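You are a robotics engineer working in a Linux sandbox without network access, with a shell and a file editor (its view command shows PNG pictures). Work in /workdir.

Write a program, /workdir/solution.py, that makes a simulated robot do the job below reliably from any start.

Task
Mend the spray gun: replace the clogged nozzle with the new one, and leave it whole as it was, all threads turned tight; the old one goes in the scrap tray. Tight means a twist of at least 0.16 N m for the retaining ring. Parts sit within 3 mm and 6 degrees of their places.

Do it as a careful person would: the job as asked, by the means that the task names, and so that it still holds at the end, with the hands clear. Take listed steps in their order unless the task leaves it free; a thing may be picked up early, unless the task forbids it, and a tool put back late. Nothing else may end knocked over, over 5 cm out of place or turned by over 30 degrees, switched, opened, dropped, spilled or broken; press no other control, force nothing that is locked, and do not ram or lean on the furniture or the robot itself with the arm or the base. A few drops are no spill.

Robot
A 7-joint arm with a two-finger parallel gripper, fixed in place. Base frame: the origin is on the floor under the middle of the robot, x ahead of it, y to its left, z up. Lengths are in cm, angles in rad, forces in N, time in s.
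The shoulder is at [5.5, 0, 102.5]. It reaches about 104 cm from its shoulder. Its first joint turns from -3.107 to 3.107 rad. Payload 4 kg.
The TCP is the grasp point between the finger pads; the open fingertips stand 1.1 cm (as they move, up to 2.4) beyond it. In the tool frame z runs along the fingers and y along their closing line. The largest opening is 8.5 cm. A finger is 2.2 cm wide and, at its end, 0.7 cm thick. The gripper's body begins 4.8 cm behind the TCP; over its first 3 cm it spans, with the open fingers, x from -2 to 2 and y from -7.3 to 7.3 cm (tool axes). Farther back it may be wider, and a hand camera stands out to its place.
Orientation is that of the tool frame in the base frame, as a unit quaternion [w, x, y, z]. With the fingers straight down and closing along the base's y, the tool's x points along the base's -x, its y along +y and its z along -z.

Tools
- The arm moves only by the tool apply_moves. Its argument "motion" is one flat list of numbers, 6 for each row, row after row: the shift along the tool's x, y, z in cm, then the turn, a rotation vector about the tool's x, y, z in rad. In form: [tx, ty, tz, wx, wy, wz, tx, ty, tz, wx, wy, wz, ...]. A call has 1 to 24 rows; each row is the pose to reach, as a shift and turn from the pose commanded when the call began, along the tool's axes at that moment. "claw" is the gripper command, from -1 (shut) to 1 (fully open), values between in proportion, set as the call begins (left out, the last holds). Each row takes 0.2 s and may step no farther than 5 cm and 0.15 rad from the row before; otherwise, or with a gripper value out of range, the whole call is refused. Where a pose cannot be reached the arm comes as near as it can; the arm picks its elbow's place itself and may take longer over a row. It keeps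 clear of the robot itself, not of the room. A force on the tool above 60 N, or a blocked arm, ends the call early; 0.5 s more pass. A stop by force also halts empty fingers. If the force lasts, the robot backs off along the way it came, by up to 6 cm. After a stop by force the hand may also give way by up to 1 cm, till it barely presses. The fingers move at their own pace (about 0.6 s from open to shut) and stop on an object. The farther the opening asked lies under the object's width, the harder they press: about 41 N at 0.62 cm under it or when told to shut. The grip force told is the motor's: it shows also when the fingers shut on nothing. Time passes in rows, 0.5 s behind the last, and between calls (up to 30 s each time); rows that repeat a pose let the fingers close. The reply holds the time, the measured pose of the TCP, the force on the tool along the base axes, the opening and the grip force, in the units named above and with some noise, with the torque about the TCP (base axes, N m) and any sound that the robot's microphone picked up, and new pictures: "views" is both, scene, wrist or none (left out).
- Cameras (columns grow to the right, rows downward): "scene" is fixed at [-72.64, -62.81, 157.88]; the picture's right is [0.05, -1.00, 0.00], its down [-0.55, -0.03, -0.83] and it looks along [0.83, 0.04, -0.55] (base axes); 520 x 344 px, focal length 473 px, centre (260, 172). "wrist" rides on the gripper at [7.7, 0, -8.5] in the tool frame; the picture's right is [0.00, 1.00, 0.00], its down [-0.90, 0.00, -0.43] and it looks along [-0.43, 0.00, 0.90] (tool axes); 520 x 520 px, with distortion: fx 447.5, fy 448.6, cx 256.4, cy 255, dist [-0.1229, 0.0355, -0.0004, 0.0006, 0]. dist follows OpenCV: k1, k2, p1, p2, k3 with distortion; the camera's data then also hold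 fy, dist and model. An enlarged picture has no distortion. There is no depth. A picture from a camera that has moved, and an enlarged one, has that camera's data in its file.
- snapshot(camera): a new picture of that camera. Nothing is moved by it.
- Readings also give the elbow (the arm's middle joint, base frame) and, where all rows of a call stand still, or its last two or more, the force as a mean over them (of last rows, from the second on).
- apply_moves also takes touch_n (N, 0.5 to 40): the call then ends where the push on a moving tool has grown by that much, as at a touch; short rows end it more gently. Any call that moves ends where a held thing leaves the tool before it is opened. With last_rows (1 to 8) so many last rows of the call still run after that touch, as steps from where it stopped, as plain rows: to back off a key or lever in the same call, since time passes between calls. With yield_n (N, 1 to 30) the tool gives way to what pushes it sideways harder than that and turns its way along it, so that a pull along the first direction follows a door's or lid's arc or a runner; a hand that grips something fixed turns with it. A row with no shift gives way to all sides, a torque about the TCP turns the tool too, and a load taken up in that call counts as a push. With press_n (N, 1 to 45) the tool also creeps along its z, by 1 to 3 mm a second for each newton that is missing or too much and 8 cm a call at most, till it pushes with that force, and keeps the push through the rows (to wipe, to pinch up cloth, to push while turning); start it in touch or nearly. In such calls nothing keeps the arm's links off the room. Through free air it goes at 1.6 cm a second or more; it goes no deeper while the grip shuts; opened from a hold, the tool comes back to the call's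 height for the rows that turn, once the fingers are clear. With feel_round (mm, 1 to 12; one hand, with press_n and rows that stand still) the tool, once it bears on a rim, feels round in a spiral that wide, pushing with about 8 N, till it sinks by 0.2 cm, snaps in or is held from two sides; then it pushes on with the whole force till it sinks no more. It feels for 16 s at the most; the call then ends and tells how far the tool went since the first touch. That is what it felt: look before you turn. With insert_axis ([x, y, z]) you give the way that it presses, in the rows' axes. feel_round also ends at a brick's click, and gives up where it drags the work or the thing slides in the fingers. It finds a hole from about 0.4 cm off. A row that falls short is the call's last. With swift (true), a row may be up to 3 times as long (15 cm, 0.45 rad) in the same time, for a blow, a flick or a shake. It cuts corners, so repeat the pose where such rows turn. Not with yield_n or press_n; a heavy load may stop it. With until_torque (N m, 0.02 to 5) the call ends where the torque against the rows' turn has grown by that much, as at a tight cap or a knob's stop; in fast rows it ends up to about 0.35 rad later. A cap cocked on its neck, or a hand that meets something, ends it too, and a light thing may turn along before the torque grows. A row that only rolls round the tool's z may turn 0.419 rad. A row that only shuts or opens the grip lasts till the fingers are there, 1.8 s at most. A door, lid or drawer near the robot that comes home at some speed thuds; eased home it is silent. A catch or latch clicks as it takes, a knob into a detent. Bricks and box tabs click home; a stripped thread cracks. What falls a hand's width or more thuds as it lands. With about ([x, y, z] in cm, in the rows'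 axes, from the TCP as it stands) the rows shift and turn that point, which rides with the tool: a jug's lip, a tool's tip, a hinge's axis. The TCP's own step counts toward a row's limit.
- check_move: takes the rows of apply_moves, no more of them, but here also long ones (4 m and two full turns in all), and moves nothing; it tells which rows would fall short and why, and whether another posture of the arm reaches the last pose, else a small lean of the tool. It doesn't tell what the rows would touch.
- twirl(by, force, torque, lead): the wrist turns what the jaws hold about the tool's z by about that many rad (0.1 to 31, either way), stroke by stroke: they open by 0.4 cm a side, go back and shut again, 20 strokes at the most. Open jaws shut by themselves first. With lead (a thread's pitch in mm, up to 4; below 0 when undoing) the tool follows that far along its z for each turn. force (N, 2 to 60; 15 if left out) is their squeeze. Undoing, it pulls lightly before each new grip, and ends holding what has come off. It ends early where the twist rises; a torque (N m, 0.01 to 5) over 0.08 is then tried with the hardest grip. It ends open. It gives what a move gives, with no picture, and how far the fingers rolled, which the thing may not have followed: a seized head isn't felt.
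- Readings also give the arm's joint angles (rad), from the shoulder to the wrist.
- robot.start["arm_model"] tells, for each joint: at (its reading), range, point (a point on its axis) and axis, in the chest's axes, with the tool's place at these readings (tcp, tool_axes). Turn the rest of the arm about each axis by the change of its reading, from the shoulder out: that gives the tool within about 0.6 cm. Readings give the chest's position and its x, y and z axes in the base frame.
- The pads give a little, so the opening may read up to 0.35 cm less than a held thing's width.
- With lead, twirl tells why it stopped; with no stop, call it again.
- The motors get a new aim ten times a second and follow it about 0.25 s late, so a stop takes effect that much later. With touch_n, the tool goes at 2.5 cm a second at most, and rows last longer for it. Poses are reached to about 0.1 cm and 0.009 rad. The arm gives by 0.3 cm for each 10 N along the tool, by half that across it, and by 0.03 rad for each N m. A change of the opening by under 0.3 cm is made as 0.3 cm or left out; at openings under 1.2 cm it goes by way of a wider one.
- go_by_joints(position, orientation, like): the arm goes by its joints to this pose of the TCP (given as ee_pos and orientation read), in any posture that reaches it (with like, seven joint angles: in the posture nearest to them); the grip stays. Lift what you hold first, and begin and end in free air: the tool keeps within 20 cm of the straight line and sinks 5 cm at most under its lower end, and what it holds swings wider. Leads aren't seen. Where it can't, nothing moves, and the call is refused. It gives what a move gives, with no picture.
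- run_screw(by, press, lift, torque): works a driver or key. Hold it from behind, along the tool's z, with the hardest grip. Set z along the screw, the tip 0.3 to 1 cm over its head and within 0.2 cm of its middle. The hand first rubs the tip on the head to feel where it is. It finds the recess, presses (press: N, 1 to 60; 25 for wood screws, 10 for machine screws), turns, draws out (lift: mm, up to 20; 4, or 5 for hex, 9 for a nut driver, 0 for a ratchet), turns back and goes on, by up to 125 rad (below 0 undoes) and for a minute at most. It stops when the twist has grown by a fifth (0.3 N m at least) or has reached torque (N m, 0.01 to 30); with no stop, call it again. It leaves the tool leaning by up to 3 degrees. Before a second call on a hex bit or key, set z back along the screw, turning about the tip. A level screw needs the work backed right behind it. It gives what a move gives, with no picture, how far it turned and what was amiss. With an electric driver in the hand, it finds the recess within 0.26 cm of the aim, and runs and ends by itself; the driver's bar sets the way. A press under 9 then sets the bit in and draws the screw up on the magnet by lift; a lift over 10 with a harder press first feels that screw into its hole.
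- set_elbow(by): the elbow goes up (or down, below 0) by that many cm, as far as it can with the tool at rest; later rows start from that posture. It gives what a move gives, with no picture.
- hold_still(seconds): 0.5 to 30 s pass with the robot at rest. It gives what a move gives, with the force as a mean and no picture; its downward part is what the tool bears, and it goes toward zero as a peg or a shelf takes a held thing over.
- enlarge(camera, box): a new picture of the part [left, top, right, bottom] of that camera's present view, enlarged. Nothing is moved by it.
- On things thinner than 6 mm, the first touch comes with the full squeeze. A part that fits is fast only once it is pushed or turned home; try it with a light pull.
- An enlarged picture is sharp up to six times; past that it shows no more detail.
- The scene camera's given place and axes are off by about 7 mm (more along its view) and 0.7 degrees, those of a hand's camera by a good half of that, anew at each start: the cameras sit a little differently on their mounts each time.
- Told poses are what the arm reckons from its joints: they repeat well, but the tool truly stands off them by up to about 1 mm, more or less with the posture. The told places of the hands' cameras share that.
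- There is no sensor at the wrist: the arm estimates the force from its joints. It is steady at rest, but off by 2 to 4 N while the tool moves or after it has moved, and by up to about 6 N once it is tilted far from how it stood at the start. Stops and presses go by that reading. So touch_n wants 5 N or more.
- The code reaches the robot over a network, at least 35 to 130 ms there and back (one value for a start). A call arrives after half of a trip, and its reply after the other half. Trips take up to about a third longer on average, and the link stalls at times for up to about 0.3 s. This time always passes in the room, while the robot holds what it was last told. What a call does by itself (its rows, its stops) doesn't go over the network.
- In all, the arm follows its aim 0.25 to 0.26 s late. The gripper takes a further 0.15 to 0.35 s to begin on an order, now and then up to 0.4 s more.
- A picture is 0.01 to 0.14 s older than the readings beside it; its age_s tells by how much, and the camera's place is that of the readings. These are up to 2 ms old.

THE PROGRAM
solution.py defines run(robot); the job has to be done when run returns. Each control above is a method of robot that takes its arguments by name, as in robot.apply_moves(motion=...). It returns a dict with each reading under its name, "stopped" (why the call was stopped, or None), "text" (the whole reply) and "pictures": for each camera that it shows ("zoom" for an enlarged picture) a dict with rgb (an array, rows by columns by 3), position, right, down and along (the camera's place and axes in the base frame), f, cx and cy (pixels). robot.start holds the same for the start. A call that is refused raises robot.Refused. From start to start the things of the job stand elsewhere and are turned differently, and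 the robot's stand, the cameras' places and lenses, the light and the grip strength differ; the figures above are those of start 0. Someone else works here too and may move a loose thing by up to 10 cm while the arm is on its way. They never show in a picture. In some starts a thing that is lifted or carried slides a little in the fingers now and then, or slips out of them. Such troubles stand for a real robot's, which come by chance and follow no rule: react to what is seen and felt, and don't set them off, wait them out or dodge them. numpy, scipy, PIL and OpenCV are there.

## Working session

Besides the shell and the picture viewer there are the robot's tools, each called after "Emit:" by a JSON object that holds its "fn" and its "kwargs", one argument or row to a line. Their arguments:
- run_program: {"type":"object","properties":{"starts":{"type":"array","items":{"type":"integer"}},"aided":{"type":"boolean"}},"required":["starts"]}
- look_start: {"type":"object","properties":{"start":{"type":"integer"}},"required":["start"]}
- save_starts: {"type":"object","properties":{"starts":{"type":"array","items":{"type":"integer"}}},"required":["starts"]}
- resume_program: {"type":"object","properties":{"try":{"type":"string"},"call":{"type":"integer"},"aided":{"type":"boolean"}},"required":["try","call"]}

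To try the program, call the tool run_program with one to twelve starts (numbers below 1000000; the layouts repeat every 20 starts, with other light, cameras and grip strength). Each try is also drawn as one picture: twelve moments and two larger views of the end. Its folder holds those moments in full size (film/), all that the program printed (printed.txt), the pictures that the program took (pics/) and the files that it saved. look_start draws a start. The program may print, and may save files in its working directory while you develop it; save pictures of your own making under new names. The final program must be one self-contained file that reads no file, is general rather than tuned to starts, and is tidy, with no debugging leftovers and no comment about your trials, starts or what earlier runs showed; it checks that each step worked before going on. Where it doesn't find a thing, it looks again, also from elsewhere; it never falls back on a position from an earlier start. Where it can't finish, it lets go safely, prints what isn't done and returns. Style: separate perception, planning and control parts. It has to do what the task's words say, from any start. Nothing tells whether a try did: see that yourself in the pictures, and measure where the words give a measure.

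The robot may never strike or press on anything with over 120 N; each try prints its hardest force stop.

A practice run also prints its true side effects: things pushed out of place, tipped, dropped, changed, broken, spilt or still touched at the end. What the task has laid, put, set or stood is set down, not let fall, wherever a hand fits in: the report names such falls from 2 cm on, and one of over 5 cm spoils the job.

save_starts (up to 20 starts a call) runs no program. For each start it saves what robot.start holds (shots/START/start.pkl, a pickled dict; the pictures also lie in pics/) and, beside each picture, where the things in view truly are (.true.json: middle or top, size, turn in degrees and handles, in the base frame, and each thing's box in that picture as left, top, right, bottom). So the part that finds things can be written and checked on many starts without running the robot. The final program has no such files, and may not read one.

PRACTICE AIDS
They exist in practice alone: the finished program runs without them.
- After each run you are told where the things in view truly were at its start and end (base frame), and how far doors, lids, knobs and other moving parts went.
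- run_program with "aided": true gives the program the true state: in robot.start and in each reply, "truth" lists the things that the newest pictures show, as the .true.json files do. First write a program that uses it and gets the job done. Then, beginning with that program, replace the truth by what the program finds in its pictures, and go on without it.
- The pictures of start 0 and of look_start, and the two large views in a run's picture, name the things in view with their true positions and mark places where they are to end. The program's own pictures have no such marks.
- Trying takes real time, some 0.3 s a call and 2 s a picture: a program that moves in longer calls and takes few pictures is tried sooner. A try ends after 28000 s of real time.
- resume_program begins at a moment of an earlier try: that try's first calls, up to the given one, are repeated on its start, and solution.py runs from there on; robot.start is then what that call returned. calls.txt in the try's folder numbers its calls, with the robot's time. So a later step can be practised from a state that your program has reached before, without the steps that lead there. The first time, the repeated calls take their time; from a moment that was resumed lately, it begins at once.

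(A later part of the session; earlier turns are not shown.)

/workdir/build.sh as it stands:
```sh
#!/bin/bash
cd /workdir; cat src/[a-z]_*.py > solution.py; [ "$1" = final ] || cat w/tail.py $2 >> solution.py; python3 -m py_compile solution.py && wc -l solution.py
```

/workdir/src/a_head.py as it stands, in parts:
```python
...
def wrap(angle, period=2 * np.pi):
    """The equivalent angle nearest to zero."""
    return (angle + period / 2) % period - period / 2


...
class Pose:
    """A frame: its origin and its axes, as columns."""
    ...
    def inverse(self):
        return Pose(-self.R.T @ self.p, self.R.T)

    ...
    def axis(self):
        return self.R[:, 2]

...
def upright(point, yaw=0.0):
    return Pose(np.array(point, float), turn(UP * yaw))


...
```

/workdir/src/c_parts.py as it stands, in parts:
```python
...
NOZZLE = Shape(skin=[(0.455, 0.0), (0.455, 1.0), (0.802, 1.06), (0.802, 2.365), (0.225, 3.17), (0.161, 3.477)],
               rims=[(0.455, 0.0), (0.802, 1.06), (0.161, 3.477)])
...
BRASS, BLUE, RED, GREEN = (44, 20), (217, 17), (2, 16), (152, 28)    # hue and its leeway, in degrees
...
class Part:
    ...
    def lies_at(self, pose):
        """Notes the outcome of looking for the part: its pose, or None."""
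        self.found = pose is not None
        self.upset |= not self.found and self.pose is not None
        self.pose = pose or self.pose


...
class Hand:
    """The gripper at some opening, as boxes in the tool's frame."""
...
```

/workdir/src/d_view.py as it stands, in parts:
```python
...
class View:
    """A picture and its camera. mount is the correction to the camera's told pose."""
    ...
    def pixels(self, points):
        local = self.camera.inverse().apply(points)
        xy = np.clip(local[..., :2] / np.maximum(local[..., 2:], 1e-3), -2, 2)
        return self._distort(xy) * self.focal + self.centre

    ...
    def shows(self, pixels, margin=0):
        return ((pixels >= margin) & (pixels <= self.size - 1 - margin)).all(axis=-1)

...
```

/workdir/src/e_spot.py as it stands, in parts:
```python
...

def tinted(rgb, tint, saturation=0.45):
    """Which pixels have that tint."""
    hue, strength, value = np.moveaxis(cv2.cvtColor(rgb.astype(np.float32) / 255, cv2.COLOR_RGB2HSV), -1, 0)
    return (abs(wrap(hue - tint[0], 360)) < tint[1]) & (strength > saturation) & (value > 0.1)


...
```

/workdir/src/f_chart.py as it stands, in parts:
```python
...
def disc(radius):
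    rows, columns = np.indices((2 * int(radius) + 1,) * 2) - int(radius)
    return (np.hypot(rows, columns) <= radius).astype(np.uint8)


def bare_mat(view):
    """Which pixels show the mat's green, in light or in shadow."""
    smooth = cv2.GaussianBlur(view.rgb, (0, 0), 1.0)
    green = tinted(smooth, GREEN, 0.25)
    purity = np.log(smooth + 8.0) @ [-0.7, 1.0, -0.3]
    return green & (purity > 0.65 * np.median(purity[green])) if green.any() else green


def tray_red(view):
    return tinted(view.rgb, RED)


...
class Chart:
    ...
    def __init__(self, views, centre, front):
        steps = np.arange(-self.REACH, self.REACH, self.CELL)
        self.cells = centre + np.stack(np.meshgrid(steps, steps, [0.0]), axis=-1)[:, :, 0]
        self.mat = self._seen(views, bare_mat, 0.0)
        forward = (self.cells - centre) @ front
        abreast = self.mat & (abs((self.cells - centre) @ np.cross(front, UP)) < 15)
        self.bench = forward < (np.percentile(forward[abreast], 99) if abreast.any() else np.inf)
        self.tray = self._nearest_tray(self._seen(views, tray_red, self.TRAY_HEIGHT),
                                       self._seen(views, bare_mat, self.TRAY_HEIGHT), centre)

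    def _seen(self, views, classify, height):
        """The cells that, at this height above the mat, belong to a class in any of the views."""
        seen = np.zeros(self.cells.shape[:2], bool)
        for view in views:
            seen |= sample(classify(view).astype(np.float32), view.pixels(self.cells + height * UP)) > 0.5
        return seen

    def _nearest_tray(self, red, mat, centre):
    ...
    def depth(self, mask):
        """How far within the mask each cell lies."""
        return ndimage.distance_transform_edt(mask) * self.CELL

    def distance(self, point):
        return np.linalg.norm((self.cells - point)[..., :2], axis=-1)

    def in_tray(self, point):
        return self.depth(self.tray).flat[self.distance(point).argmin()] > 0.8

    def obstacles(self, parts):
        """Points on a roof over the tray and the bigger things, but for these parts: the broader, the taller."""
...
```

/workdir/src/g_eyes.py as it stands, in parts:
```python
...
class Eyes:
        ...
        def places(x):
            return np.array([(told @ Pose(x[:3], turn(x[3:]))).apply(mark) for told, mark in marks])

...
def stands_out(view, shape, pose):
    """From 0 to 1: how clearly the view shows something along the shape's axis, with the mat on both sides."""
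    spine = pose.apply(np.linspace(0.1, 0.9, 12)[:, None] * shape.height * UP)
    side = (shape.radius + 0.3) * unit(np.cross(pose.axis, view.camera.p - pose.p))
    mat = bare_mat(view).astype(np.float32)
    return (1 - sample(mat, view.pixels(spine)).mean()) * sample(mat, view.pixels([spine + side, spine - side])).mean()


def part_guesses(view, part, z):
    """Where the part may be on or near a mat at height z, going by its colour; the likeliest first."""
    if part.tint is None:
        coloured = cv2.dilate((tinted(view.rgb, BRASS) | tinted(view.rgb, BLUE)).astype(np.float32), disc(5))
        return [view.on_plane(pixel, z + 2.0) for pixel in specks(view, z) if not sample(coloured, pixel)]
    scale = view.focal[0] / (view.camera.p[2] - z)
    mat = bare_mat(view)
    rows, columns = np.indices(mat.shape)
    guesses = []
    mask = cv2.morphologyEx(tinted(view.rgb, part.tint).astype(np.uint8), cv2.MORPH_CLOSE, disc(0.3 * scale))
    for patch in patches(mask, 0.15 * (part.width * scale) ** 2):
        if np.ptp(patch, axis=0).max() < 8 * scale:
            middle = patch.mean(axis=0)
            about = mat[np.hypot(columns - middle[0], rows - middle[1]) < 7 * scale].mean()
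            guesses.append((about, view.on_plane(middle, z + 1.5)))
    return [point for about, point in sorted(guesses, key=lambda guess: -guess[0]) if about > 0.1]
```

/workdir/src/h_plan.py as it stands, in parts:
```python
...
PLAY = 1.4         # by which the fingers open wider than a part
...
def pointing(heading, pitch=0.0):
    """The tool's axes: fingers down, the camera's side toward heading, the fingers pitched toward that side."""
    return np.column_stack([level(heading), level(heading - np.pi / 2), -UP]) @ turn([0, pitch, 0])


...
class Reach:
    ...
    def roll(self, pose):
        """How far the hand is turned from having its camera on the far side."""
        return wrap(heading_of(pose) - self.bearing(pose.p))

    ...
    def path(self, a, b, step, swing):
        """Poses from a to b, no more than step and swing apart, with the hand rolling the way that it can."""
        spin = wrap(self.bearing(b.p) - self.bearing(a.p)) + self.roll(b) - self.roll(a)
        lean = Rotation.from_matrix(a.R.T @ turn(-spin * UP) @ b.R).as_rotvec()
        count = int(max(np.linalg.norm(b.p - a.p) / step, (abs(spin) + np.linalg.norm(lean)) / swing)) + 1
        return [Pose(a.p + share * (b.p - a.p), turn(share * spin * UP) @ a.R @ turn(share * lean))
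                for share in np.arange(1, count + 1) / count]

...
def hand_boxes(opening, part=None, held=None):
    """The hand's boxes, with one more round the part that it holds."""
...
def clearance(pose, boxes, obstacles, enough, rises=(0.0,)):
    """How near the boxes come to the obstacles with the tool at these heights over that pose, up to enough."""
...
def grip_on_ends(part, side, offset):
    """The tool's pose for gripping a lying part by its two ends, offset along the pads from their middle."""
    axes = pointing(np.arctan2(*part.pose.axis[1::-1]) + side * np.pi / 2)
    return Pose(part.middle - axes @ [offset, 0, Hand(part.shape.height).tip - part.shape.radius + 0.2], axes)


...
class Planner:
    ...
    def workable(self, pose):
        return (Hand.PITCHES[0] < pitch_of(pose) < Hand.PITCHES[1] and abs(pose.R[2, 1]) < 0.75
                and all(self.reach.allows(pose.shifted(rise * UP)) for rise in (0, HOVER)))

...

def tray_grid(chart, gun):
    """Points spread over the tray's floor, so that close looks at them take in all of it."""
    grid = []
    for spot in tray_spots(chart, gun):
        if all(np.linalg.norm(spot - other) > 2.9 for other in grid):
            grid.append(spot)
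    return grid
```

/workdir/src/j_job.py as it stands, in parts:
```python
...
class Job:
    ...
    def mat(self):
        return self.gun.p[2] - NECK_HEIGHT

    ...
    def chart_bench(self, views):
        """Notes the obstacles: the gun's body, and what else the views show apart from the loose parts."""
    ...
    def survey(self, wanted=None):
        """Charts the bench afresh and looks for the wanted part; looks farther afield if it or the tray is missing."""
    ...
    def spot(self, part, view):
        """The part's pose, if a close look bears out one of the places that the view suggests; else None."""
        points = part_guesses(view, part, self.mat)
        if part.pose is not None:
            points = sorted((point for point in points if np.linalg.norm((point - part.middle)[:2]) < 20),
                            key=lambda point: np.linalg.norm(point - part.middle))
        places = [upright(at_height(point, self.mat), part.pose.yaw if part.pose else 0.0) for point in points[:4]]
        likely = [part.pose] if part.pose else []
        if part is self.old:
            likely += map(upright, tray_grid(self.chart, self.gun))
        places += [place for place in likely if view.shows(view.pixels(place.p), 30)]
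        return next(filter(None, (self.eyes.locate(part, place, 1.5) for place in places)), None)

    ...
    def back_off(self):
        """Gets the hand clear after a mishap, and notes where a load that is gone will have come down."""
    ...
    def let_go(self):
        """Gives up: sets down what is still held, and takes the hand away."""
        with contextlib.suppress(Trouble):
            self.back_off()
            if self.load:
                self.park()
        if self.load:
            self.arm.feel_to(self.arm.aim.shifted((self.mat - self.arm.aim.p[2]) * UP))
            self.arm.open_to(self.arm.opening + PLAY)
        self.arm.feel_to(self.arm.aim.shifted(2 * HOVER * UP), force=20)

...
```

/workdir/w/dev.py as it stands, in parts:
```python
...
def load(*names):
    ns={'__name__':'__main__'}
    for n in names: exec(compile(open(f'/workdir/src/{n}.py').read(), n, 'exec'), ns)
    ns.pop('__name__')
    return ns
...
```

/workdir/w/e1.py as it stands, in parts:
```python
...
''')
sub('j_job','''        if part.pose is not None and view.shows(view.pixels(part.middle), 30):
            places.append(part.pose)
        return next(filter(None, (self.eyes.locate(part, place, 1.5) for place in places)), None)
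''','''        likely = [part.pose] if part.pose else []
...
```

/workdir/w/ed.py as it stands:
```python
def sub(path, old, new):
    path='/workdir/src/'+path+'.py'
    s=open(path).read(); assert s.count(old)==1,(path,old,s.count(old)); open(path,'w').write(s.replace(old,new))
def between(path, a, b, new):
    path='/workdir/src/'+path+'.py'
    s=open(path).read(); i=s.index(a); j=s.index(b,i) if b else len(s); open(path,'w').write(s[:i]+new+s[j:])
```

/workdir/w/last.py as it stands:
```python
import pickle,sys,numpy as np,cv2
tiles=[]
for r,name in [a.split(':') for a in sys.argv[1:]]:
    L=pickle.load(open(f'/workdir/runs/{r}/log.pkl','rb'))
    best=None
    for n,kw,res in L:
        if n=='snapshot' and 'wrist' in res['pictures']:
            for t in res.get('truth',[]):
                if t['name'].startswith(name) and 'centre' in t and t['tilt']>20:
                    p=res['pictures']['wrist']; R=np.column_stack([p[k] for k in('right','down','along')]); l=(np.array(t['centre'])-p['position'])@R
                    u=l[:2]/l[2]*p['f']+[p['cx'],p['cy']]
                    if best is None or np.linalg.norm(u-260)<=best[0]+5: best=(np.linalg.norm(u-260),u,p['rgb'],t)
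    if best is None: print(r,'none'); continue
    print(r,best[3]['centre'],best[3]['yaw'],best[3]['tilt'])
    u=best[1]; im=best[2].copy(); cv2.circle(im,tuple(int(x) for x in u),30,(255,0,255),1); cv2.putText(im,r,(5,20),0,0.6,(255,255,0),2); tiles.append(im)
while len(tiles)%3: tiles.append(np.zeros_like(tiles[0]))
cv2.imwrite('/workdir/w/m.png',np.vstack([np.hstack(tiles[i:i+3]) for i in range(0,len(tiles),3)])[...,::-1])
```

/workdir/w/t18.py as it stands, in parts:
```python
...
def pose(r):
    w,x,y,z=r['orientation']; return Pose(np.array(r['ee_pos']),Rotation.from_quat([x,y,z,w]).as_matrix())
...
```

Emit:
{"fn": "run_program", "kwargs": {
  "starts": [144,147,149],
  "aided": true
}}

```text
start 144: the program ran to its end; ended at 745 s after 398 calls; force stops 0; side effects: none; picture: runs/035_start144/film.png
truly, at the start (base frame, cm): new nozzle middle [30.5, -51.9, 75.7], turned -157.0 degrees; air cap middle [19.8, -50.9, 84.4], turned -135.0 degrees; retaining ring middle [19.8, -50.9, 82.5], turned -135.0 degrees; scrap tray top [7.1, -63.6, 74.4], turned -135.0 degrees
truly, at the end (base frame, cm): new nozzle middle [30.5, -51.9, 75.7], turned -157.0 degrees; air cap middle [24.8, -39.9, 75.8], turned -81.0 degrees; retaining ring middle [12.8, -43.0, 74.8], turned -5.0 degrees; clogged nozzle middle [8.7, -62.0, 76.1], turned 99.0 degrees; scrap tray top [7.1, -63.7, 74.4], turned -135.0 degrees; scrap tray middle [7.1, -63.7, 75.5], turned -135.0 degrees; leaflet middle [36.4, -68.0, 87.3], turned -135.0 degrees
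0 wall ok 137 [  8.8 -61.9  76.2]
1 in ok 129 [  8.7 -61.9  76.2]
2 wall ok 136 [  8.8 -61.9  76.2]
3 in ok 53 [  8.7 -61.8  76.2]

start 147: the program ran to its end; ended at 314 s after 170 calls; force stops 0; side effects: none; picture: runs/035_start147/film.png
truly, at the start (base frame, cm): new nozzle middle [53.7, -32.6, 75.7], turned -114.0 degrees; air cap middle [33.9, -43.8, 84.4], turned -135.0 degrees; retaining ring middle [33.9, -43.8, 82.5], turned -135.0 degrees; scrap tray top [21.2, -56.6, 74.4], turned -135.0 degrees; leaflet middle [56.7, -52.8, 87.3], turned -136.0 degrees; masking cap middle [54.4, -13.5, 76.6], turned -135.0 degrees; scrap tray middle [21.2, -56.6, 75.5], turned -135.0 degrees; medium masking plug middle [61.4, -19.2, 76.1], turned -135.0 degrees
truly, at the end (base frame, cm): new nozzle middle [53.7, -32.6, 75.7], turned -114.0 degrees; air cap middle [40.0, -33.8, 75.8], turned -109.0 degrees; retaining ring middle [27.0, -35.8, 74.8], turned -82.0 degrees; clogged nozzle middle [29.3, -54.0, 74.8], turned -132.0 degrees; scrap tray top [21.2, -56.6, 74.4], turned -135.0 degrees; scrap tray middle [21.2, -56.6, 75.5], turned -135.0 degrees
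Mishap: the clogged nozzle is out of reach.
Mishap: the clogged nozzle is out of reach.
Mishap: the clogged nozzle is out of reach.
Mishap: the clogged nozzle is out of reach.
Mishap: the clogged nozzle is out of reach.
0 wall failed the clogged nozzle could not be brought to its place

start 149: the program ran to its end; ended at 829 s after 440 calls; force stops 0; side effects: none; picture: runs/035_start149/film.png
truly, at the start (base frame, cm): new nozzle middle [20.6, -43.2, 75.7], turned 173.0 degrees; air cap middle [26.9, -50.9, 84.4], turned -135.0 degrees; retaining ring middle [26.9, -50.9, 82.5], turned -135.0 degrees; scrap tray top [14.1, -63.6, 74.4], turned -135.0 degrees; scrap tray middle [14.1, -63.6, 75.5], turned -135.0 degrees
truly, at the end (base frame, cm): new nozzle middle [20.6, -43.2, 75.7], turned 173.0 degrees; air cap middle [33.9, -57.0, 75.8], turned 60.0 degrees; retaining ring middle [32.9, -39.9, 74.8], turned 28.0 degrees; clogged nozzle middle [13.0, -59.4, 75.2], turned 146.0 degrees; scrap tray top [14.2, -63.6, 74.4], turned -135.0 degrees; masking cap middle [47.3, -20.6, 76.6], turned -135.0 degrees; masking cap middle [52.3, -20.5, 76.6], turned -135.0 degrees; medium masking plug middle [54.4, -26.2, 76.1], turned -135.0 degrees; masking cap middle [52.4, -15.5, 76.6], turned -135.0 degrees; medium masking plug middle [58.1, -22.6, 76.1], turned -135.0 degrees; large masking plug middle [59.8, -27.9, 76.1], turned -135.0 degrees
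0 wall ok 190 [ 14.9 -62.   76.2]
Mishap: the clogged nozzle is nowhere to be seen.
Mishap: the clogged nozzle is nowhere to be seen.
Mishap: the clogged nozzle is nowhere to be seen.
Mishap: the clogged nozzle is nowhere to be seen.
Mishap: the clogged nozzle is nowhere to be seen.
1 in failed the clogged nozzle is nowhere to be seen
```

```bash
cd /workdir; python3 w/last.py 035_start147:clogged 035_start149:clogged; for r in 144 147 149; do echo == $r; grep -n "DROPPED" runs/035_start$r/trace.txt; done; n=$(grep -n "DROPPED 1" runs/035_start149/trace.txt | cut -d: -f1); tail -n +$n runs/035_start149/trace.txt | grep -E "FIT|truth clogged|enlarge" | head -40 | cut -c1-130; grep -E "HELD clogged" runs/035_start144/trace.txt | cut -c1-120
```

```text
035_start147 [29.3, -54.0, 74.8] -132.0 90
035_start149 [13.0, -59.4, 75.2] 146.0 90
== 144
216:#### DROPPED 0
418:#### DROPPED 1
589:#### DROPPED 2
771:#### DROPPED 3
== 147
216:#### DROPPED 0
== 149
220:#### DROPPED 0
442:#### DROPPED 1
        truth clogged nozzle [13.0, -59.4, 75.2] 146.0 90
        truth clogged nozzle [13.0, -59.4, 75.2] 146.0 90
        truth clogged nozzle [13.0, -59.4, 75.2] 146.0 90
        truth clogged nozzle [13.0, -59.4, 75.2] 146.0 90
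        truth clogged nozzle [13.0, -59.4, 75.2] 146.0 90
240 t= scrap_old_nozzle/carry/take/survey/spot/locate/zoom enlarge  {'camera': 'wrist', 'box': [382, 197, 494, 309]} None None 0 N
        truth clogged nozzle [13.0, -59.4, 75.2] 146.0 90
     FIT ['NOZZLE'] 0.08 p=[15.29, -59.64, 74.04] axis=[-0.0, 0.0, 1.0] yaw=-138.8
     FIT ['NOZZLE'] 0.25 p=[18.5, -60.52, 74.84] axis=[0.694, -0.72, 0.002] yaw=-136.0
     FIT ['NOZZLE'] 0.27 p=[18.97, -60.87, 75.54] axis=[0.73, -0.679, 0.077] yaw=-133.6
241 t= scrap_old_nozzle/carry/take/survey/spot/locate/zoom enlarge  {'camera': 'wrist', 'box': [390, 201, 503, 315]} None None 0 N
        truth clogged nozzle [13.0, -59.4, 75.2] 146.0 90
     FIT ['NOZZLE'] 0.11 p=[14.57, -59.63, 74.44] axis=[0.0, -0.001, 1.0] yaw=0.0
     FIT ['NOZZLE'] 0.18 p=[18.17, -65.39, 74.87] axis=[-0.702, 0.712, -0.014] yaw=45.6
     FIT ['NOZZLE'] 0.21 p=[13.02, -58.96, 76.13] axis=[0.346, -0.931, 0.113] yaw=18.1
242 t= scrap_old_nozzle/carry/take/survey/spot/locate/zoom enlarge  {'camera': 'wrist', 'box': [406, 209, 520, 322]} None None 0 N
        truth clogged nozzle [13.0, -59.4, 75.2] 146.0 90
     FIT ['NOZZLE'] 0.13 p=[9.83, -63.28, 74.44] axis=[-0.001, -0.002, 1.0] yaw=0.0
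     FIT ['NOZZLE'] 0.25 p=[7.76, -62.74, 74.91] axis=[0.763, -0.645, -0.038] yaw=53.5
     FIT ['NOZZLE'] 0.38 p=[8.78, -61.95, 77.15] axis=[0.694, -0.704, -0.15] yaw=51.7
243 t= scrap_old_nozzle/carry/take/survey/spot/locate/zoom enlarge  {'camera': 'wrist', 'box': [406, 176, 520, 289]} None None 0 N
        truth clogged nozzle [13.0, -59.4, 75.2] 146.0 90
     FIT ['NOZZLE'] 0.15 p=[16.9, -67.54, 74.44] axis=[-0.0, 0.001, 1.0] yaw=0.0
     FIT ['NOZZLE'] 0.28 p=[18.3, -66.72, 74.87] axis=[-0.687, 0.727, -0.013] yaw=44.0
     FIT ['NOZZLE'] 0.19 p=[16.88, -67.17, 76.03] axis=[-0.614, -0.786, 0.067] yaw=-34.7
        truth clogged nozzle [13.0, -59.4, 75.2] 146.0 90
246 t= scrap_old_nozzle/carry/take/survey/spot/locate/zoom enlarge  {'camera': 'wrist', 'box': [215, 197, 327, 309]} None None 0 N
        truth clogged nozzle [13.0, -59.4, 75.2] 146.0 90
     FIT ['NOZZLE'] 0.12 p=[13.87, -60.95, 74.04] axis=[-0.0, -0.0, 1.0] yaw=-138.8
     FIT ['NOZZLE'] 0.25 p=[18.82, -60.28, 74.86] axis=[0.732, -0.682, -0.007] yaw=-132.9
     FIT ['NOZZLE'] 0.27 p=[19.06, -60.5, 75.63] axis=[0.698, -0.71, 0.095] yaw=-135.4
247 t= scrap_old_nozzle/carry/take/survey/spot/locate/zoom enlarge  {'camera': 'wrist', 'box': [221, 202, 334, 315]} None None 0 N
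        truth clogged nozzle [13.0, -59.4, 75.2] 146.0 90
     FIT ['NOZZLE'] 0.12 p=[13.56, -61.01, 74.44] axis=[0.0, -0.0, 1.0] yaw=0.0
     FIT ['NOZZLE'] 0.24 p=[13.2, -59.14, 74.83] axis=[0.847, -0.532, 0.008] yaw=57.1
     FIT ['NOZZLE'] 0.33 p=[14.36, -60.17, 76.13] axis=[0.594, 0.802, 0.067] yaw=-33.3
248 t= scrap_old_nozzle/carry/take/survey/spot/locate/zoom enlarge  {'camera': 'wrist', 'box': [264, 210, 378, 323]} None None 0 N
        truth clogged nozzle [13.0, -59.4, 75.2] 146.0 90
     FIT ['NOZZLE'] 0.12 p=[9.37, -64.04, 74.44] axis=[-0.001, -0.0, 1.0] yaw=0.0
     FIT ['NOZZLE'] 0.3 p=[7.59, -62.94, 74.97] axis=[0.724, -0.687, -0.064] yaw=50.8
     HELD clogged nozzle p=[-0.81, 1.67, 1.71] axis=[0.0, -1.0, -0.011] yaw=-0.1 change [-0.01, -0.02, 0.05] 0.6 8.7
     HELD clogged nozzle p=[-0.83, 1.67, 1.7] axis=[-0.003, -1.0, -0.008] yaw=-0.1 change [-0.02, -0.0, -0.02] 0.2 -16.2
     HELD clogged nozzle p=[-0.8, 1.65, 1.7] axis=[-0.002, -1.0, -0.012] yaw=-0.0 change [0.03, -0.01, 0.0] 0.2 0.6
     HELD clogged nozzle p=[-0.13, 0.07, 4.19] axis=[-0.692, 0.002, -0.722] yaw=-90.1 change [-0.74, 0.08, 0.86] 1.7 -0.
     HELD clogged nozzle p=[-0.03, 0.08, 4.06] axis=[-0.695, -0.002, -0.719] yaw=-90.1 change [0.11, 0.01, -0.12] 0.4 0.
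     HELD clogged nozzle p=[-0.09, 0.07, 3.95] axis=[0.004, 0.019, -1.0] yaw=-31.0 change [-0.12, 0.13, 0.14] 1.1 -0.0
     HELD clogged nozzle p=[-1.97, 0.13, 1.79] axis=[1.0, -0.018, 0.024] yaw=88.9 change [-0.23, 0.19, 0.03] 1.0 -0.0
     HELD clogged nozzle p=[-1.01, -0.05, 3.24] axis=[0.772, 0.007, -0.635] yaw=95.8 change [-0.11, -0.11, 0.05] 0.5 0.5
     HELD clogged nozzle p=[-0.09, 0.06, 3.96] axis=[-0.01, 0.006, -1.0] yaw=-30.9 change [-0.15, 0.06, 0.15] 0.5 -0.0
     HELD clogged nozzle p=[-0.62, 1.71, 1.62] axis=[0.0, -1.0, -0.011] yaw=-0.0 change [0.07, -0.0, -0.03] 0.6 0.2
     HELD clogged nozzle p=[0.92, 0.07, 3.13] axis=[-0.668, -0.003, -0.744] yaw=-97.1 change [0.32, 0.11, -0.25] 0.2 0.1
     HELD clogged nozzle p=[1.01, 0.15, 3.03] axis=[-0.672, 0.003, -0.74] yaw=-97.0 change [0.09, 0.08, -0.1] 0.5 -0.3
     HELD clogged nozzle p=[-0.12, 0.11, 3.86] axis=[0.002, 0.003, -1.0] yaw=-110.7 change [-0.22, 0.14, 0.08] 0.2 -0.0
     HELD clogged nozzle p=[0.09, 0.09, 3.55] axis=[-0.002, -0.005, -1.0] yaw=-24.0 change [0.09, 0.1, -0.21] 0.3 0.0
```

View /workdir/w/m.png

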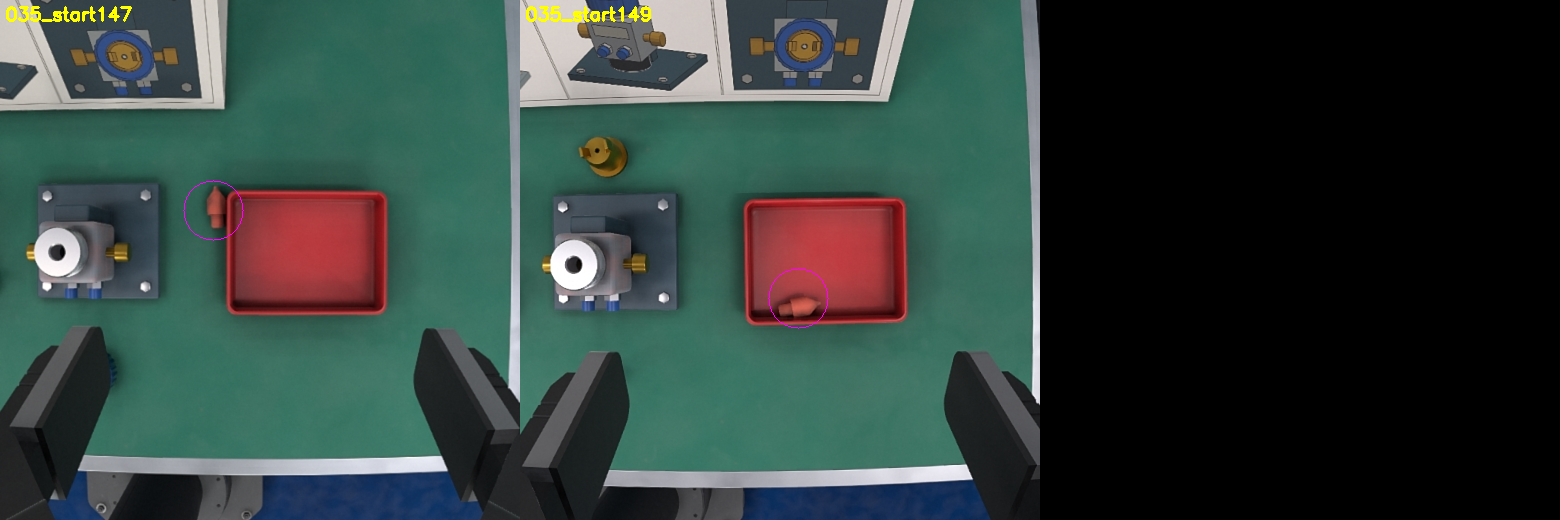

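```bash
cd /workdir; n=$(grep -n "DROPPED 1" runs/035_start149/trace.txt | cut -d: -f1); sed -n "$((n-3)),$((n))p" runs/035_start149/trace.txt | cut -c1-150; cat > w/hue.py <<'E'
import pickle,sys,numpy as np,cv2,glob
sys.path.insert(0,'/workdir'); 
exec(''.join(open(f).read() for f in sorted(glob.glob('/workdir/src/[a-z]_*.py'))))
tiles=[]
for r in sys.argv[1:]:
    L=pickle.load(open(f'/workdir/runs/{r}/log.pkl','rb'))
    for n,kw,res in L[::-1]:
        if n=='snapshot' and 'wrist' in res['pictures']:
            T={t['name']:t for t in res.get('truth',[])}
            tr=[t for t in res.get('truth',[]) if t['name']=='scrap tray' and 'centre' in t]
            if tr and 'clogged nozzle' in T:
                v=View(res['pictures']['wrist']); u=v.pixels(np.array(tr[0]['centre']))
                if v.shows(u,110):
                    sm=cv2.GaussianBlur(v.rgb,(0,0),1.5).astype(np.float32)
                    h=wrap(cv2.cvtColor(sm/255,cv2.COLOR_RGB2HSV)[...,0],360)
                    x,y=u.astype(int); c=h[y-100:y+100,x-100:x+100]; med=np.median(c[60:140,50:150])
                    un=v.pixels(np.array(T['clogged nozzle']['centre'])).astype(int)
                    print(r,round(med,1),round(h[un[1],un[0]],1),sm[y,x],sm[un[1],un[0]])
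                    g=np.clip(128+(c-med)*12,0,255).astype(np.uint8)
                    tiles.append(np.vstack([v.rgb[y-100:y+100,x-100:x+100],np.dstack([g]*3)])); break
cv2.imwrite('/workdir/w/m.png',np.hstack(tiles)[...,::-1])
E
python3 w/hue.py 035_start149 035_start147 035_start144 031_start138 024_start13 024_start7 026_start11 030_start130
```

```text
225 t=444.1  apply_moves 12 {'touch_n': 7.0} [16.58, -61.79, 81.84] [1.4, 0.8, 0.1] 0.06 1.6 21.1  
226 t=445.3  apply_moves 1 {'claw': -0.48} [16.58, -61.79, 81.83] [1.4, 0.8, 0.5] 0.05 2.16 0.0  
227 t=446.6  apply_moves 1 {'claw': -0.79} [16.58, -61.79, 81.83] [1.4, 0.7, 0.5] 0.05 0.96 0.1  
#### DROPPED 1
035_start149 -1.8 3.2 [170.  64.  67.] [114.  43.  39.]
035_start147 -2.0 7.4 [182.  60.  64.] [176.  84.  71.]
035_start144 -1.1 8.7 [168.  55.  57.] [113.  60.  51.]
031_start138 -3.5 5.3 [210.  74.  83.] [191.  99.  90.]
024_start13 -0.5 6.5 [194.  63.  65.] [141.  67.  58.]
024_start7 -0.5 7.0 [171.  83.  72.] [164.  81.  70.]
026_start11 -2.5 7.1 [127.  42.  46.] [120.  60.  52.]
030_start130 -1.2 6.6 [209.  71.  74.] [161.  80.  70.]
```

View /workdir/w/m.png

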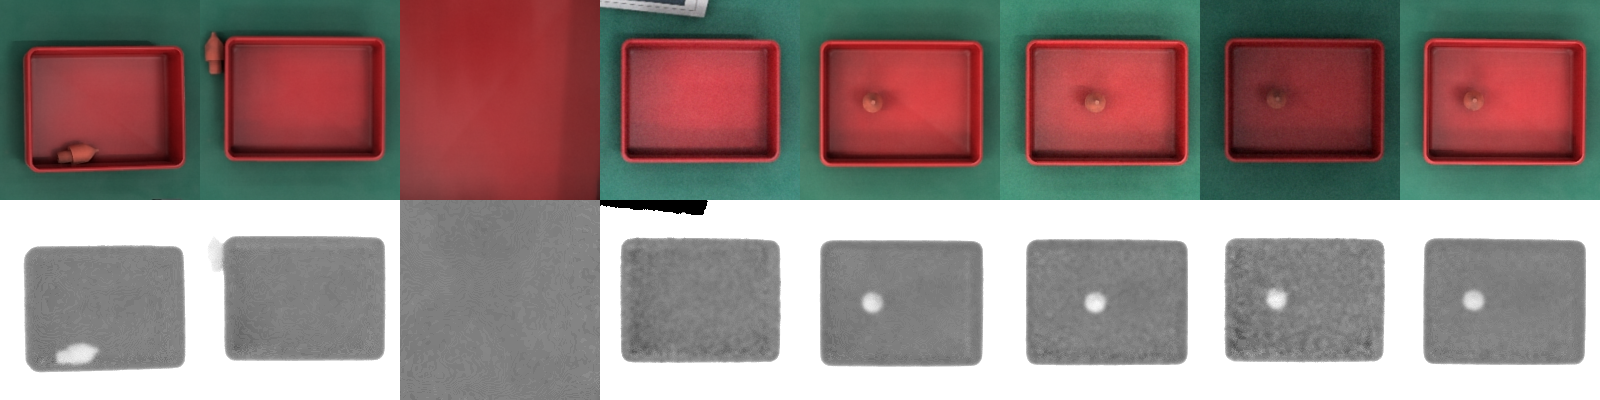

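```bash
cd /workdir/w; cat > e2.py <<'E'
from ed import *
sub('e_spot','''def tinted(rgb, tint, saturation=0.45):
    """Which pixels have that tint."""
    hue, strength, value = np.moveaxis(cv2.cvtColor(rgb.astype(np.float32) / 255, cv2.COLOR_RGB2HSV), -1, 0)
''','''def hsv(rgb):
    return np.moveaxis(cv2.cvtColor(rgb.astype(np.float32) / 255, cv2.COLOR_RGB2HSV), -1, 0)


def tinted(rgb, tint, saturation=0.45):
    """Which pixels have that tint."""
    hue, strength, value = hsv(rgb)
''')
sub('f_chart','''def tray_red(view):
    return tinted(view.rgb, RED)
''','''def nozzle_red(view):
    """Which pixels show the clogged nozzle's red; it is warmer than the tray's, which is the rule where there is much red."""
    smooth = cv2.GaussianBlur(view.rgb, (0, 0), 1.2)
    red, hue = tinted(smooth, RED), wrap(hsv(smooth)[0], 360)
    if red.mean() > 0.01:
        red &= hue > np.median(hue[red]) + 4.0
    return cv2.morphologyEx(red.astype(np.uint8), cv2.MORPH_OPEN, disc(2)) > 0


def tray_red(view):
    return tinted(view.rgb, RED)
''')
sub('f_chart','''        self.tray = self._nearest_tray(self._seen(views, tray_red, self.TRAY_HEIGHT),
                                       self._seen(views, bare_mat, self.TRAY_HEIGHT), centre)
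''','''        self.tray = self._nearest_tray(self._seen(views, tray_red, self.TRAY_HEIGHT),
                                       self._seen(views, bare_mat, self.TRAY_HEIGHT), centre)
        self.nozzle_in_tray = (self._seen(views, nozzle_red, 1.2) & (self.depth(self.tray) > 0.8)).sum() > 0.7 / self.CELL ** 2
''')
sub('f_chart','''    def in_tray(self, point):
        return self.depth(self.tray).flat[self.distance(point).argmin()] > 0.8

''','')
sub('g_eyes','''    mat = bare_mat(view)
    rows, columns = np.indices(mat.shape)
    guesses = []
    mask = cv2.morphologyEx(tinted(view.rgb, part.tint).astype(np.uint8), cv2.MORPH_CLOSE, disc(0.3 * scale))
''','''    ground = bare_mat(view) | tray_red(view)
    rows, columns = np.indices(ground.shape)
    guesses = []
    mask = nozzle_red(view) if part.tint == RED else tinted(view.rgb, part.tint)
    mask = cv2.morphologyEx(mask.astype(np.uint8), cv2.MORPH_CLOSE, disc(0.3 * scale))
''')
sub('g_eyes','about = mat[np.hypot','about = ground[np.hypot')
between('h_plan','''

def tray_grid''',None,'')
sub('j_job','''        likely = [part.pose] if part.pose else []
        if part is self.old:
            likely += map(upright, tray_grid(self.chart, self.gun))
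        places += [place for place in likely if view.shows(view.pixels(place.p), 30)]
''','''        if part.pose is not None and view.shows(view.pixels(part.middle), 30):
            places.append(part.pose)
''')
sub('j_job','''            self.back_off()
            if self.load is None:
                self.survey(self.old)
            if self.load or not self.chart.in_tray(self.old.middle):
                raise
''','''            if self.load or not self.chart.nozzle_in_tray:
                raise
            self.back_off()
''')
E
python3 e2.py; tail -5 ../src/h_plan.py; cat > dbg.py <<'E'
import pickle,sys,numpy as np,cv2,glob
exec(''.join(open(f).read() for f in sorted(glob.glob('/workdir/src/[a-z]_*.py'))))
import re
r=sys.argv[1]
L=pickle.load(open(f'/workdir/runs/{r}/log.pkl','rb'))
g=[l for l in open(f'/workdir/runs/{r}/trace.txt') if 'GUN' in l][0]
gp=np.array(eval(re.search(r'p=(\[.*?\])',g).group(1))); gy=np.radians(float(re.search(r'yaw=([-\d.]+)',g).group(1)))
fits=[kw for n,kw,res in L if n=='fit']
cam=None
for i,(n,kw,res) in enumerate(L):
    if n=='fit': told=[x for x in L[:i] if x[2].get('pictures')][-1][2]['pictures']; told=list(told.values())[0]; cam=kw['camera']
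mount=View(told).told.inverse()@Pose(*cam)
snaps=[res for n,kw,res in L if n=='snapshot' and 'survey' in kw['tag']]
views=[View(s['pictures']['wrist'],mount) for s in snaps[-int(sys.argv[2]):]]
class R: start=L[0][2]
job=Job(R); job.gun=upright(gp,gy)
t=[t for s in snaps for t in s['truth'] if t['name']=='clogged nozzle'][-1]
best=max([f for f in fits[-12:] if f['shape']==['NOZZLE']],key=lambda f:f['q']); job.old.lies_at(Pose(*best['pose'])); print(t['centre'],job.old.middle,best['q'])
job.chart_bench(views); ob=job.obstacles(job.old); print('in tray',job.chart.nozzle_in_tray)
for side in (-1,1):
  for off in (0,-0.4,0.4,-0.75,0.75):
    p=grip_on_ends(job.old,side,off); b=hand_boxes(NOZZLE.height+PLAY)
    print(side,off,job.planner.workable(p),round(job.reach.roll(p),2),np.round([clearance(p,b[i:i+1],ob,2,np.arange(0,10,1.5)) for i in range(len(b))],2))
v=views[0]; im=cv2.resize(v.rgb,None,fx=2,fy=2)
for u,z in zip(v.pixels(ob)*2,ob[:,2]):
    if 76.5<z<77.5: cv2.circle(im,tuple(int(x) for x in u),1,(255,255,0),-1)
cv2.imwrite('m.png',im[250:750,:,::-1])
print([np.round(part_guesses(v,job.old,job.mat),1) for v in views])
E
python3 dbg.py 035_start147 3;
```

```text
    return ranked_spots(chart, room, part.shape.radius + 1.5, part.shape.radius + 4.5, gun.p)


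def tray_spots(chart, gun):
    return ranked_spots(chart, chart.depth(chart.tray), 2.8, 4.5, gun.p) + chart.TRAY_FLOOR * UP
[29.3, -54.0, 74.8] [ 29.27597029 -54.10137342  74.81831782] 0.7260955056270889
in tray False
-1 0 True -1.17 [0.   0.   0.   1.49 1.49 1.42 2.   2.   2.   2.  ]
-1 -0.4 True -1.16 [0.   0.   0.   1.42 1.42 1.42 2.   2.   2.   2.  ]
-1 0.4 True -1.18 [0.07 0.05 0.   1.66 1.66 1.46 2.   2.   2.   2.  ]
-1 -0.75 True -1.16 [0.   0.   0.   1.42 1.42 1.42 2.   2.   2.   2.  ]
-1 0.75 True -1.18 [0.42 0.4  0.   1.87 1.87 1.59 2.   2.   1.89 2.  ]
1 0 True 1.97 [1.49 1.49 1.42 0.   0.   0.   2.   2.   1.11 2.  ]
1 -0.4 True 1.97 [1.66 1.66 1.46 0.07 0.05 0.   2.   2.   1.11 2.  ]
1 0.4 True 1.98 [1.42 1.42 1.42 0.   0.   0.   2.   2.   1.11 2.  ]
1 -0.75 True 1.96 [1.87 1.87 1.59 0.42 0.4  0.   2.   2.   1.11 2.  ]
1 0.75 True 1.98 [1.42 1.42 1.42 0.   0.   0.   2.   2.   1.11 2.  ]
[array([], dtype=float64), array([[ 29. , -54. ,  75.5]]), array([[ 29.1, -54.2,  75.5]])]
```

View /workdir/w/m.png

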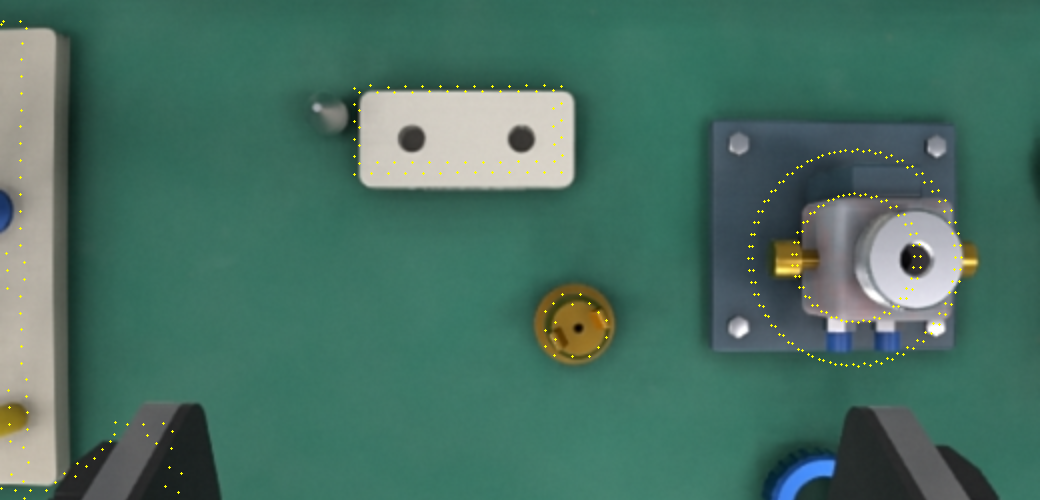

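```bash
cd /workdir/w; cat > e3.py <<'E'
from ed import *
between('h_plan','def grip_on_ends','def squared_up','''def grip_on_ends(part, side, offset):
    """The tool's pose for gripping a lying part by its two ends; with an offset, the hand stands and leans off to one side."""
    pitch = 0.17 * offset
    axes = pointing(np.arctan2(*part.pose.axis[1::-1]) + side * np.pi / 2, pitch)
    overlap = part.shape.radius - 0.2 - (Hand.PAD + abs(offset)) * abs(np.sin(pitch))
    return Pose(part.middle - axes @ [offset, 0, Hand(part.shape.height).tip - overlap], axes)


''')
E
python3 e3.py; python3 dbg.py 035_start147 3 | grep 0.75;  python3 dbg.py 035_start149 7 | grep -v True.-*[0-9]; sed -i "s/^_SEED=1; _KINDS=.*/_SEED=1; _KINDS=['wall','wall','in','in']/" x_tray.py; cd ..; ./build.sh dev w/x_tray.py
```

```text
-1 -0.75 True -1.15 [0.   0.   0.06 1.42 1.42 1.42 1.96 2.   2.   2.  ]
-1 0.75 True -1.19 [0.5  0.48 0.38 1.92 1.92 1.78 2.   2.   0.55 2.  ]
1 -0.75 True 1.96 [1.92 1.92 1.78 0.5  0.48 0.38 2.   2.   0.   2.  ]
1 0.75 True 1.99 [1.42 1.42 1.42 0.   0.   0.06 1.96 2.   2.   2.  ]
[13.0, -59.4, 75.2] [  9.57836544 -63.60094729  75.98824231] 0.35806226407687286
in tray True
[array([], dtype=float64), array([[ 13.1, -59. ,  75.5]]), array([[ 13.1, -59.1,  75.5]]), array([[ 13.1, -59.2,  75.5]]), array([[ 13.1, -59.1,  75.5]]), array([[ 13.6, -58.4,  75.5]]), array([], dtype=float64)]
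1722 solution.py
```

Emit:
{"fn": "run_program", "kwargs": {
  "starts": [147,149,150,153],
  "aided": true
}}

```text
start 147: the program ran to its end; ended at 992 s after 482 calls; force stops 0; side effects: none; picture: runs/036_start147/film.png
truly, at the start (base frame, cm): new nozzle middle [53.7, -32.6, 75.7], turned -114.0 degrees; air cap middle [33.9, -43.8, 84.4], turned -135.0 degrees; retaining ring middle [33.9, -43.8, 82.5], turned -135.0 degrees; scrap tray top [21.2, -56.6, 74.4], turned -135.0 degrees; leaflet middle [56.7, -52.8, 87.3], turned -136.0 degrees; masking cap middle [54.4, -13.5, 76.6], turned -135.0 degrees; scrap tray middle [21.2, -56.6, 75.5], turned -135.0 degrees; medium masking plug middle [61.4, -19.2, 76.1], turned -135.0 degrees
truly, at the end (base frame, cm): new nozzle middle [53.7, -32.6, 75.7], turned -114.0 degrees; air cap middle [40.0, -33.8, 75.8], turned -113.0 degrees; retaining ring middle [25.9, -36.9, 74.8], turned -11.0 degrees; clogged nozzle middle [21.6, -52.1, 75.2], turned -171.0 degrees; scrap tray top [21.1, -56.7, 74.4], turned -135.0 degrees
Mishap: the arm was stopped: it fell short.
0 wall ok 222 [ 22.9 -55.   76.1]
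Mishap: the arm was stopped: it fell short.
1 wall ok 209 [ 22.9 -54.9  76.1]
Mishap: the clogged nozzle slipped out of the fingers.
2 in ok 192 [ 23.  -54.9  76.1]
Mishap: the clogged nozzle is out of reach.
Mishap: the clogged nozzle is out of reach.
Mishap: the clogged nozzle is out of reach.
Mishap: the clogged nozzle is out of reach.
Mishap: the clogged nozzle is out of reach.
3 in ok 76 [ 21.4 -52.3  74.8]

start 149: the program ran to its end; ended at 789 s after 435 calls; force stops 0; side effects: none; picture: runs/036_start149/film.png
truly, at the start (base frame, cm): new nozzle middle [20.6, -43.2, 75.7], turned 173.0 degrees; air cap middle [26.9, -50.9, 84.4], turned -135.0 degrees; retaining ring middle [26.9, -50.9, 82.5], turned -135.0 degrees; scrap tray top [14.1, -63.6, 74.4], turned -135.0 degrees; scrap tray middle [14.1, -63.6, 75.5], turned -135.0 degrees
truly, at the end (base frame, cm): new nozzle middle [20.6, -43.2, 75.7], turned 173.0 degrees; air cap middle [32.9, -57.9, 75.8], turned 60.0 degrees; retaining ring middle [32.8, -39.9, 74.8], turned 28.0 degrees; clogged nozzle middle [12.3, -67.7, 75.2], turned -16.0 degrees; scrap tray top [14.1, -63.7, 74.4], turned -135.0 degrees; masking cap middle [47.3, -20.6, 76.6], turned -135.0 degrees
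0 wall ok 186 [ 15.8 -61.9  76.2]
1 wall ok 145 [ 15.8 -61.9  76.2]
2 in ok 52 [ 14.9 -61.9  76.2]
Mishap: the clogged nozzle is out of reach.
Mishap: the clogged nozzle is out of reach.
Mishap: the clogged nozzle is out of reach.
Mishap: the clogged nozzle is out of reach.
Mishap: the clogged nozzle is out of reach.
3 in ok 106 [ 12.3 -67.5  75.5]

start 150: the program ran to its end; ended at 318 s after 158 calls; force stops 0; side effects: none; picture: runs/036_start150/film.png
truly, at the start (base frame, cm): new nozzle middle [17.7, -55.7, 75.7], turned 168.0 degrees; air cap middle [23.3, -61.5, 84.4], turned -135.0 degrees; retaining ring middle [23.3, -61.5, 82.5], turned -135.0 degrees; scrap tray top [10.6, -74.2, 74.4], turned -135.0 degrees; masking cap middle [43.8, -31.2, 76.6], turned -135.0 degrees; masking cap middle [48.8, -31.1, 76.6], turned -135.0 degrees; medium masking plug middle [50.8, -36.9, 76.1], turned -135.0 degrees; masking cap middle [48.9, -26.1, 76.6], turned -135.0 degrees; medium masking plug middle [54.5, -33.2, 76.1], turned -135.0 degrees
truly, at the end (base frame, cm): new nozzle middle [17.7, -55.7, 75.7], turned 168.0 degrees; air cap middle [10.3, -60.5, 75.8], turned -139.0 degrees; retaining ring middle [29.4, -50.5, 74.8], turned -144.0 degrees; clogged nozzle middle [18.5, -68.5, 75.7], turned 23.0 degrees; scrap tray top [10.6, -74.2, 74.4], turned -135.0 degrees; scrap tray middle [10.6, -74.2, 75.5], turned -135.0 degrees; leaflet middle [31.7, -81.3, 87.3], turned -132.0 degrees
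real the arm was stopped: it fell short
Mishap: there is no room for the clogged nozzle.
Mishap: there is no room for the clogged nozzle.
Mishap: there is no room for the clogged nozzle.
Mishap: there is no room for the clogged nozzle.
Mishap: there is no room for the clogged nozzle.
0 wall failed the clogged nozzle could not be brought to its place

start 153: the program ran to its end; ended at 736 s after 417 calls; force stops 0; side effects: none; picture: runs/036_start153/film.png
truly, at the start (base frame, cm): new nozzle middle [27.3, -40.9, 75.7], turned 45.0 degrees; air cap middle [26.9, -58.0, 84.4], turned -135.0 degrees; retaining ring middle [26.9, -58.0, 82.5], turned -135.0 degrees; scrap tray top [14.1, -70.7, 74.4], turned -135.0 degrees
truly, at the end (base frame, cm): new nozzle middle [27.3, -40.9, 75.7], turned 45.0 degrees; air cap middle [32.9, -48.0, 75.8], turned -99.0 degrees; retaining ring middle [19.9, -50.0, 74.8], turned 15.0 degrees; clogged nozzle middle [15.7, -69.0, 76.1], turned 117.0 degrees; scrap tray top [14.2, -70.8, 74.4], turned -135.0 degrees; scrap tray middle [14.2, -70.8, 75.5], turned -135.0 degrees; leaflet middle [50.0, -65.0, 87.3], turned -130.0 degrees
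0 wall ok 136 [ 16.  -69.1  76.1]
1 wall ok 123 [ 15.9 -69.2  76.1]
2 in ok 50 [ 15.9 -69.2  76.1]
3 in ok 134 [ 15.9 -69.1  76.1]
```

```bash
cd /workdir; for r in 147 149; do grep -B1 "DROPPED 3" runs/036_start$r/trace.txt | head -1 | cut -c1-100; done; grep -h "short" runs/036_start147/trace.txt runs/036_start150/trace.txt | cut -c1-420; grep -h -B3 "short" runs/036_start147/trace.txt | grep -v truth | head -4 | cut -c1-150
```

```text
432 t=908.3  apply_moves 1 {'claw': -0.79} [21.81, -55.3, 82.64] [0.8, -1.9, 3.4] 0.04 0.96 0.0  
363 t=676.0  apply_moves 1 {'claw': -0.79} [13.37, -64.31, 81.3] [0.5, 2.2, 2.0] 0.05 0.96 0.0  
143 t=287.0 scrap_old_nozzle/carry/take/park/set_down/hold_over/travel apply_moves 4  [30.93, -28.98, 80.58] [1.3, -1.2, 1.0] 0.05 3.48 27.3  [('out of reach, approached as far as the arm can', 'row 2 (row 2: joint 4 at its end (1 is at the shoulder); short by 0.2 cm and 0.087 rad)')]
249 t=527.5 scrap_old_nozzle/carry/take/park/set_down/hold_over apply_moves 3  [30.97, -29.07, 80.79] [-0.3, -1.0, 0.6] 0.19 3.48 27.2  [('out of reach, approached as far as the arm can', 'row 1 (row 1: joint 4 at its end (1 is at the shoulder); short by 0.2 cm and 0.07 rad)')]
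110 t=212.2 travel apply_moves 5  [17.49, -69.84, 85.37] [0.2, -0.4, 0.8] 0.13 1.55 25.6  [('out of reach, approached as far as the arm can', 'row 1 (row 1: joint 4 at its end (1 is at the shoulder); short by 0.1 cm and 0.052 rad)')]
111 t=214.6 back_off apply_moves 11 {'touch_n': 20} [17.59, -69.64, 87.61] [-0.6, -0.5, 0.0] 0.05 1.55 25.8  [('out of reach, approached as far as the arm can', 'row 6 (row 6: joint 4 at its end (1 is at the shoulder); short by 0.5 cm and 0.0 rad)')]
     FIT ['NOZZLE'] 0.76 p=[30.89, -31.28, 79.21] axis=[0.646, 0.763, 0.007] yaw=140.0
     HELD clogged nozzle p=[0.65, 1.75, 1.88] axis=[0.004, -1.0, -0.014] yaw=179.2 change [-0.01, -0.0, 0.0] 0.3 19.7
143 t=287.0 scrap_old_nozzle/carry/take/park/set_down/hold_over/travel apply_moves 4  [30.93, -28.98, 80.58] [1.3, -1.2, 1.0] 0.05 3.48 27.3  [('out o
--
```

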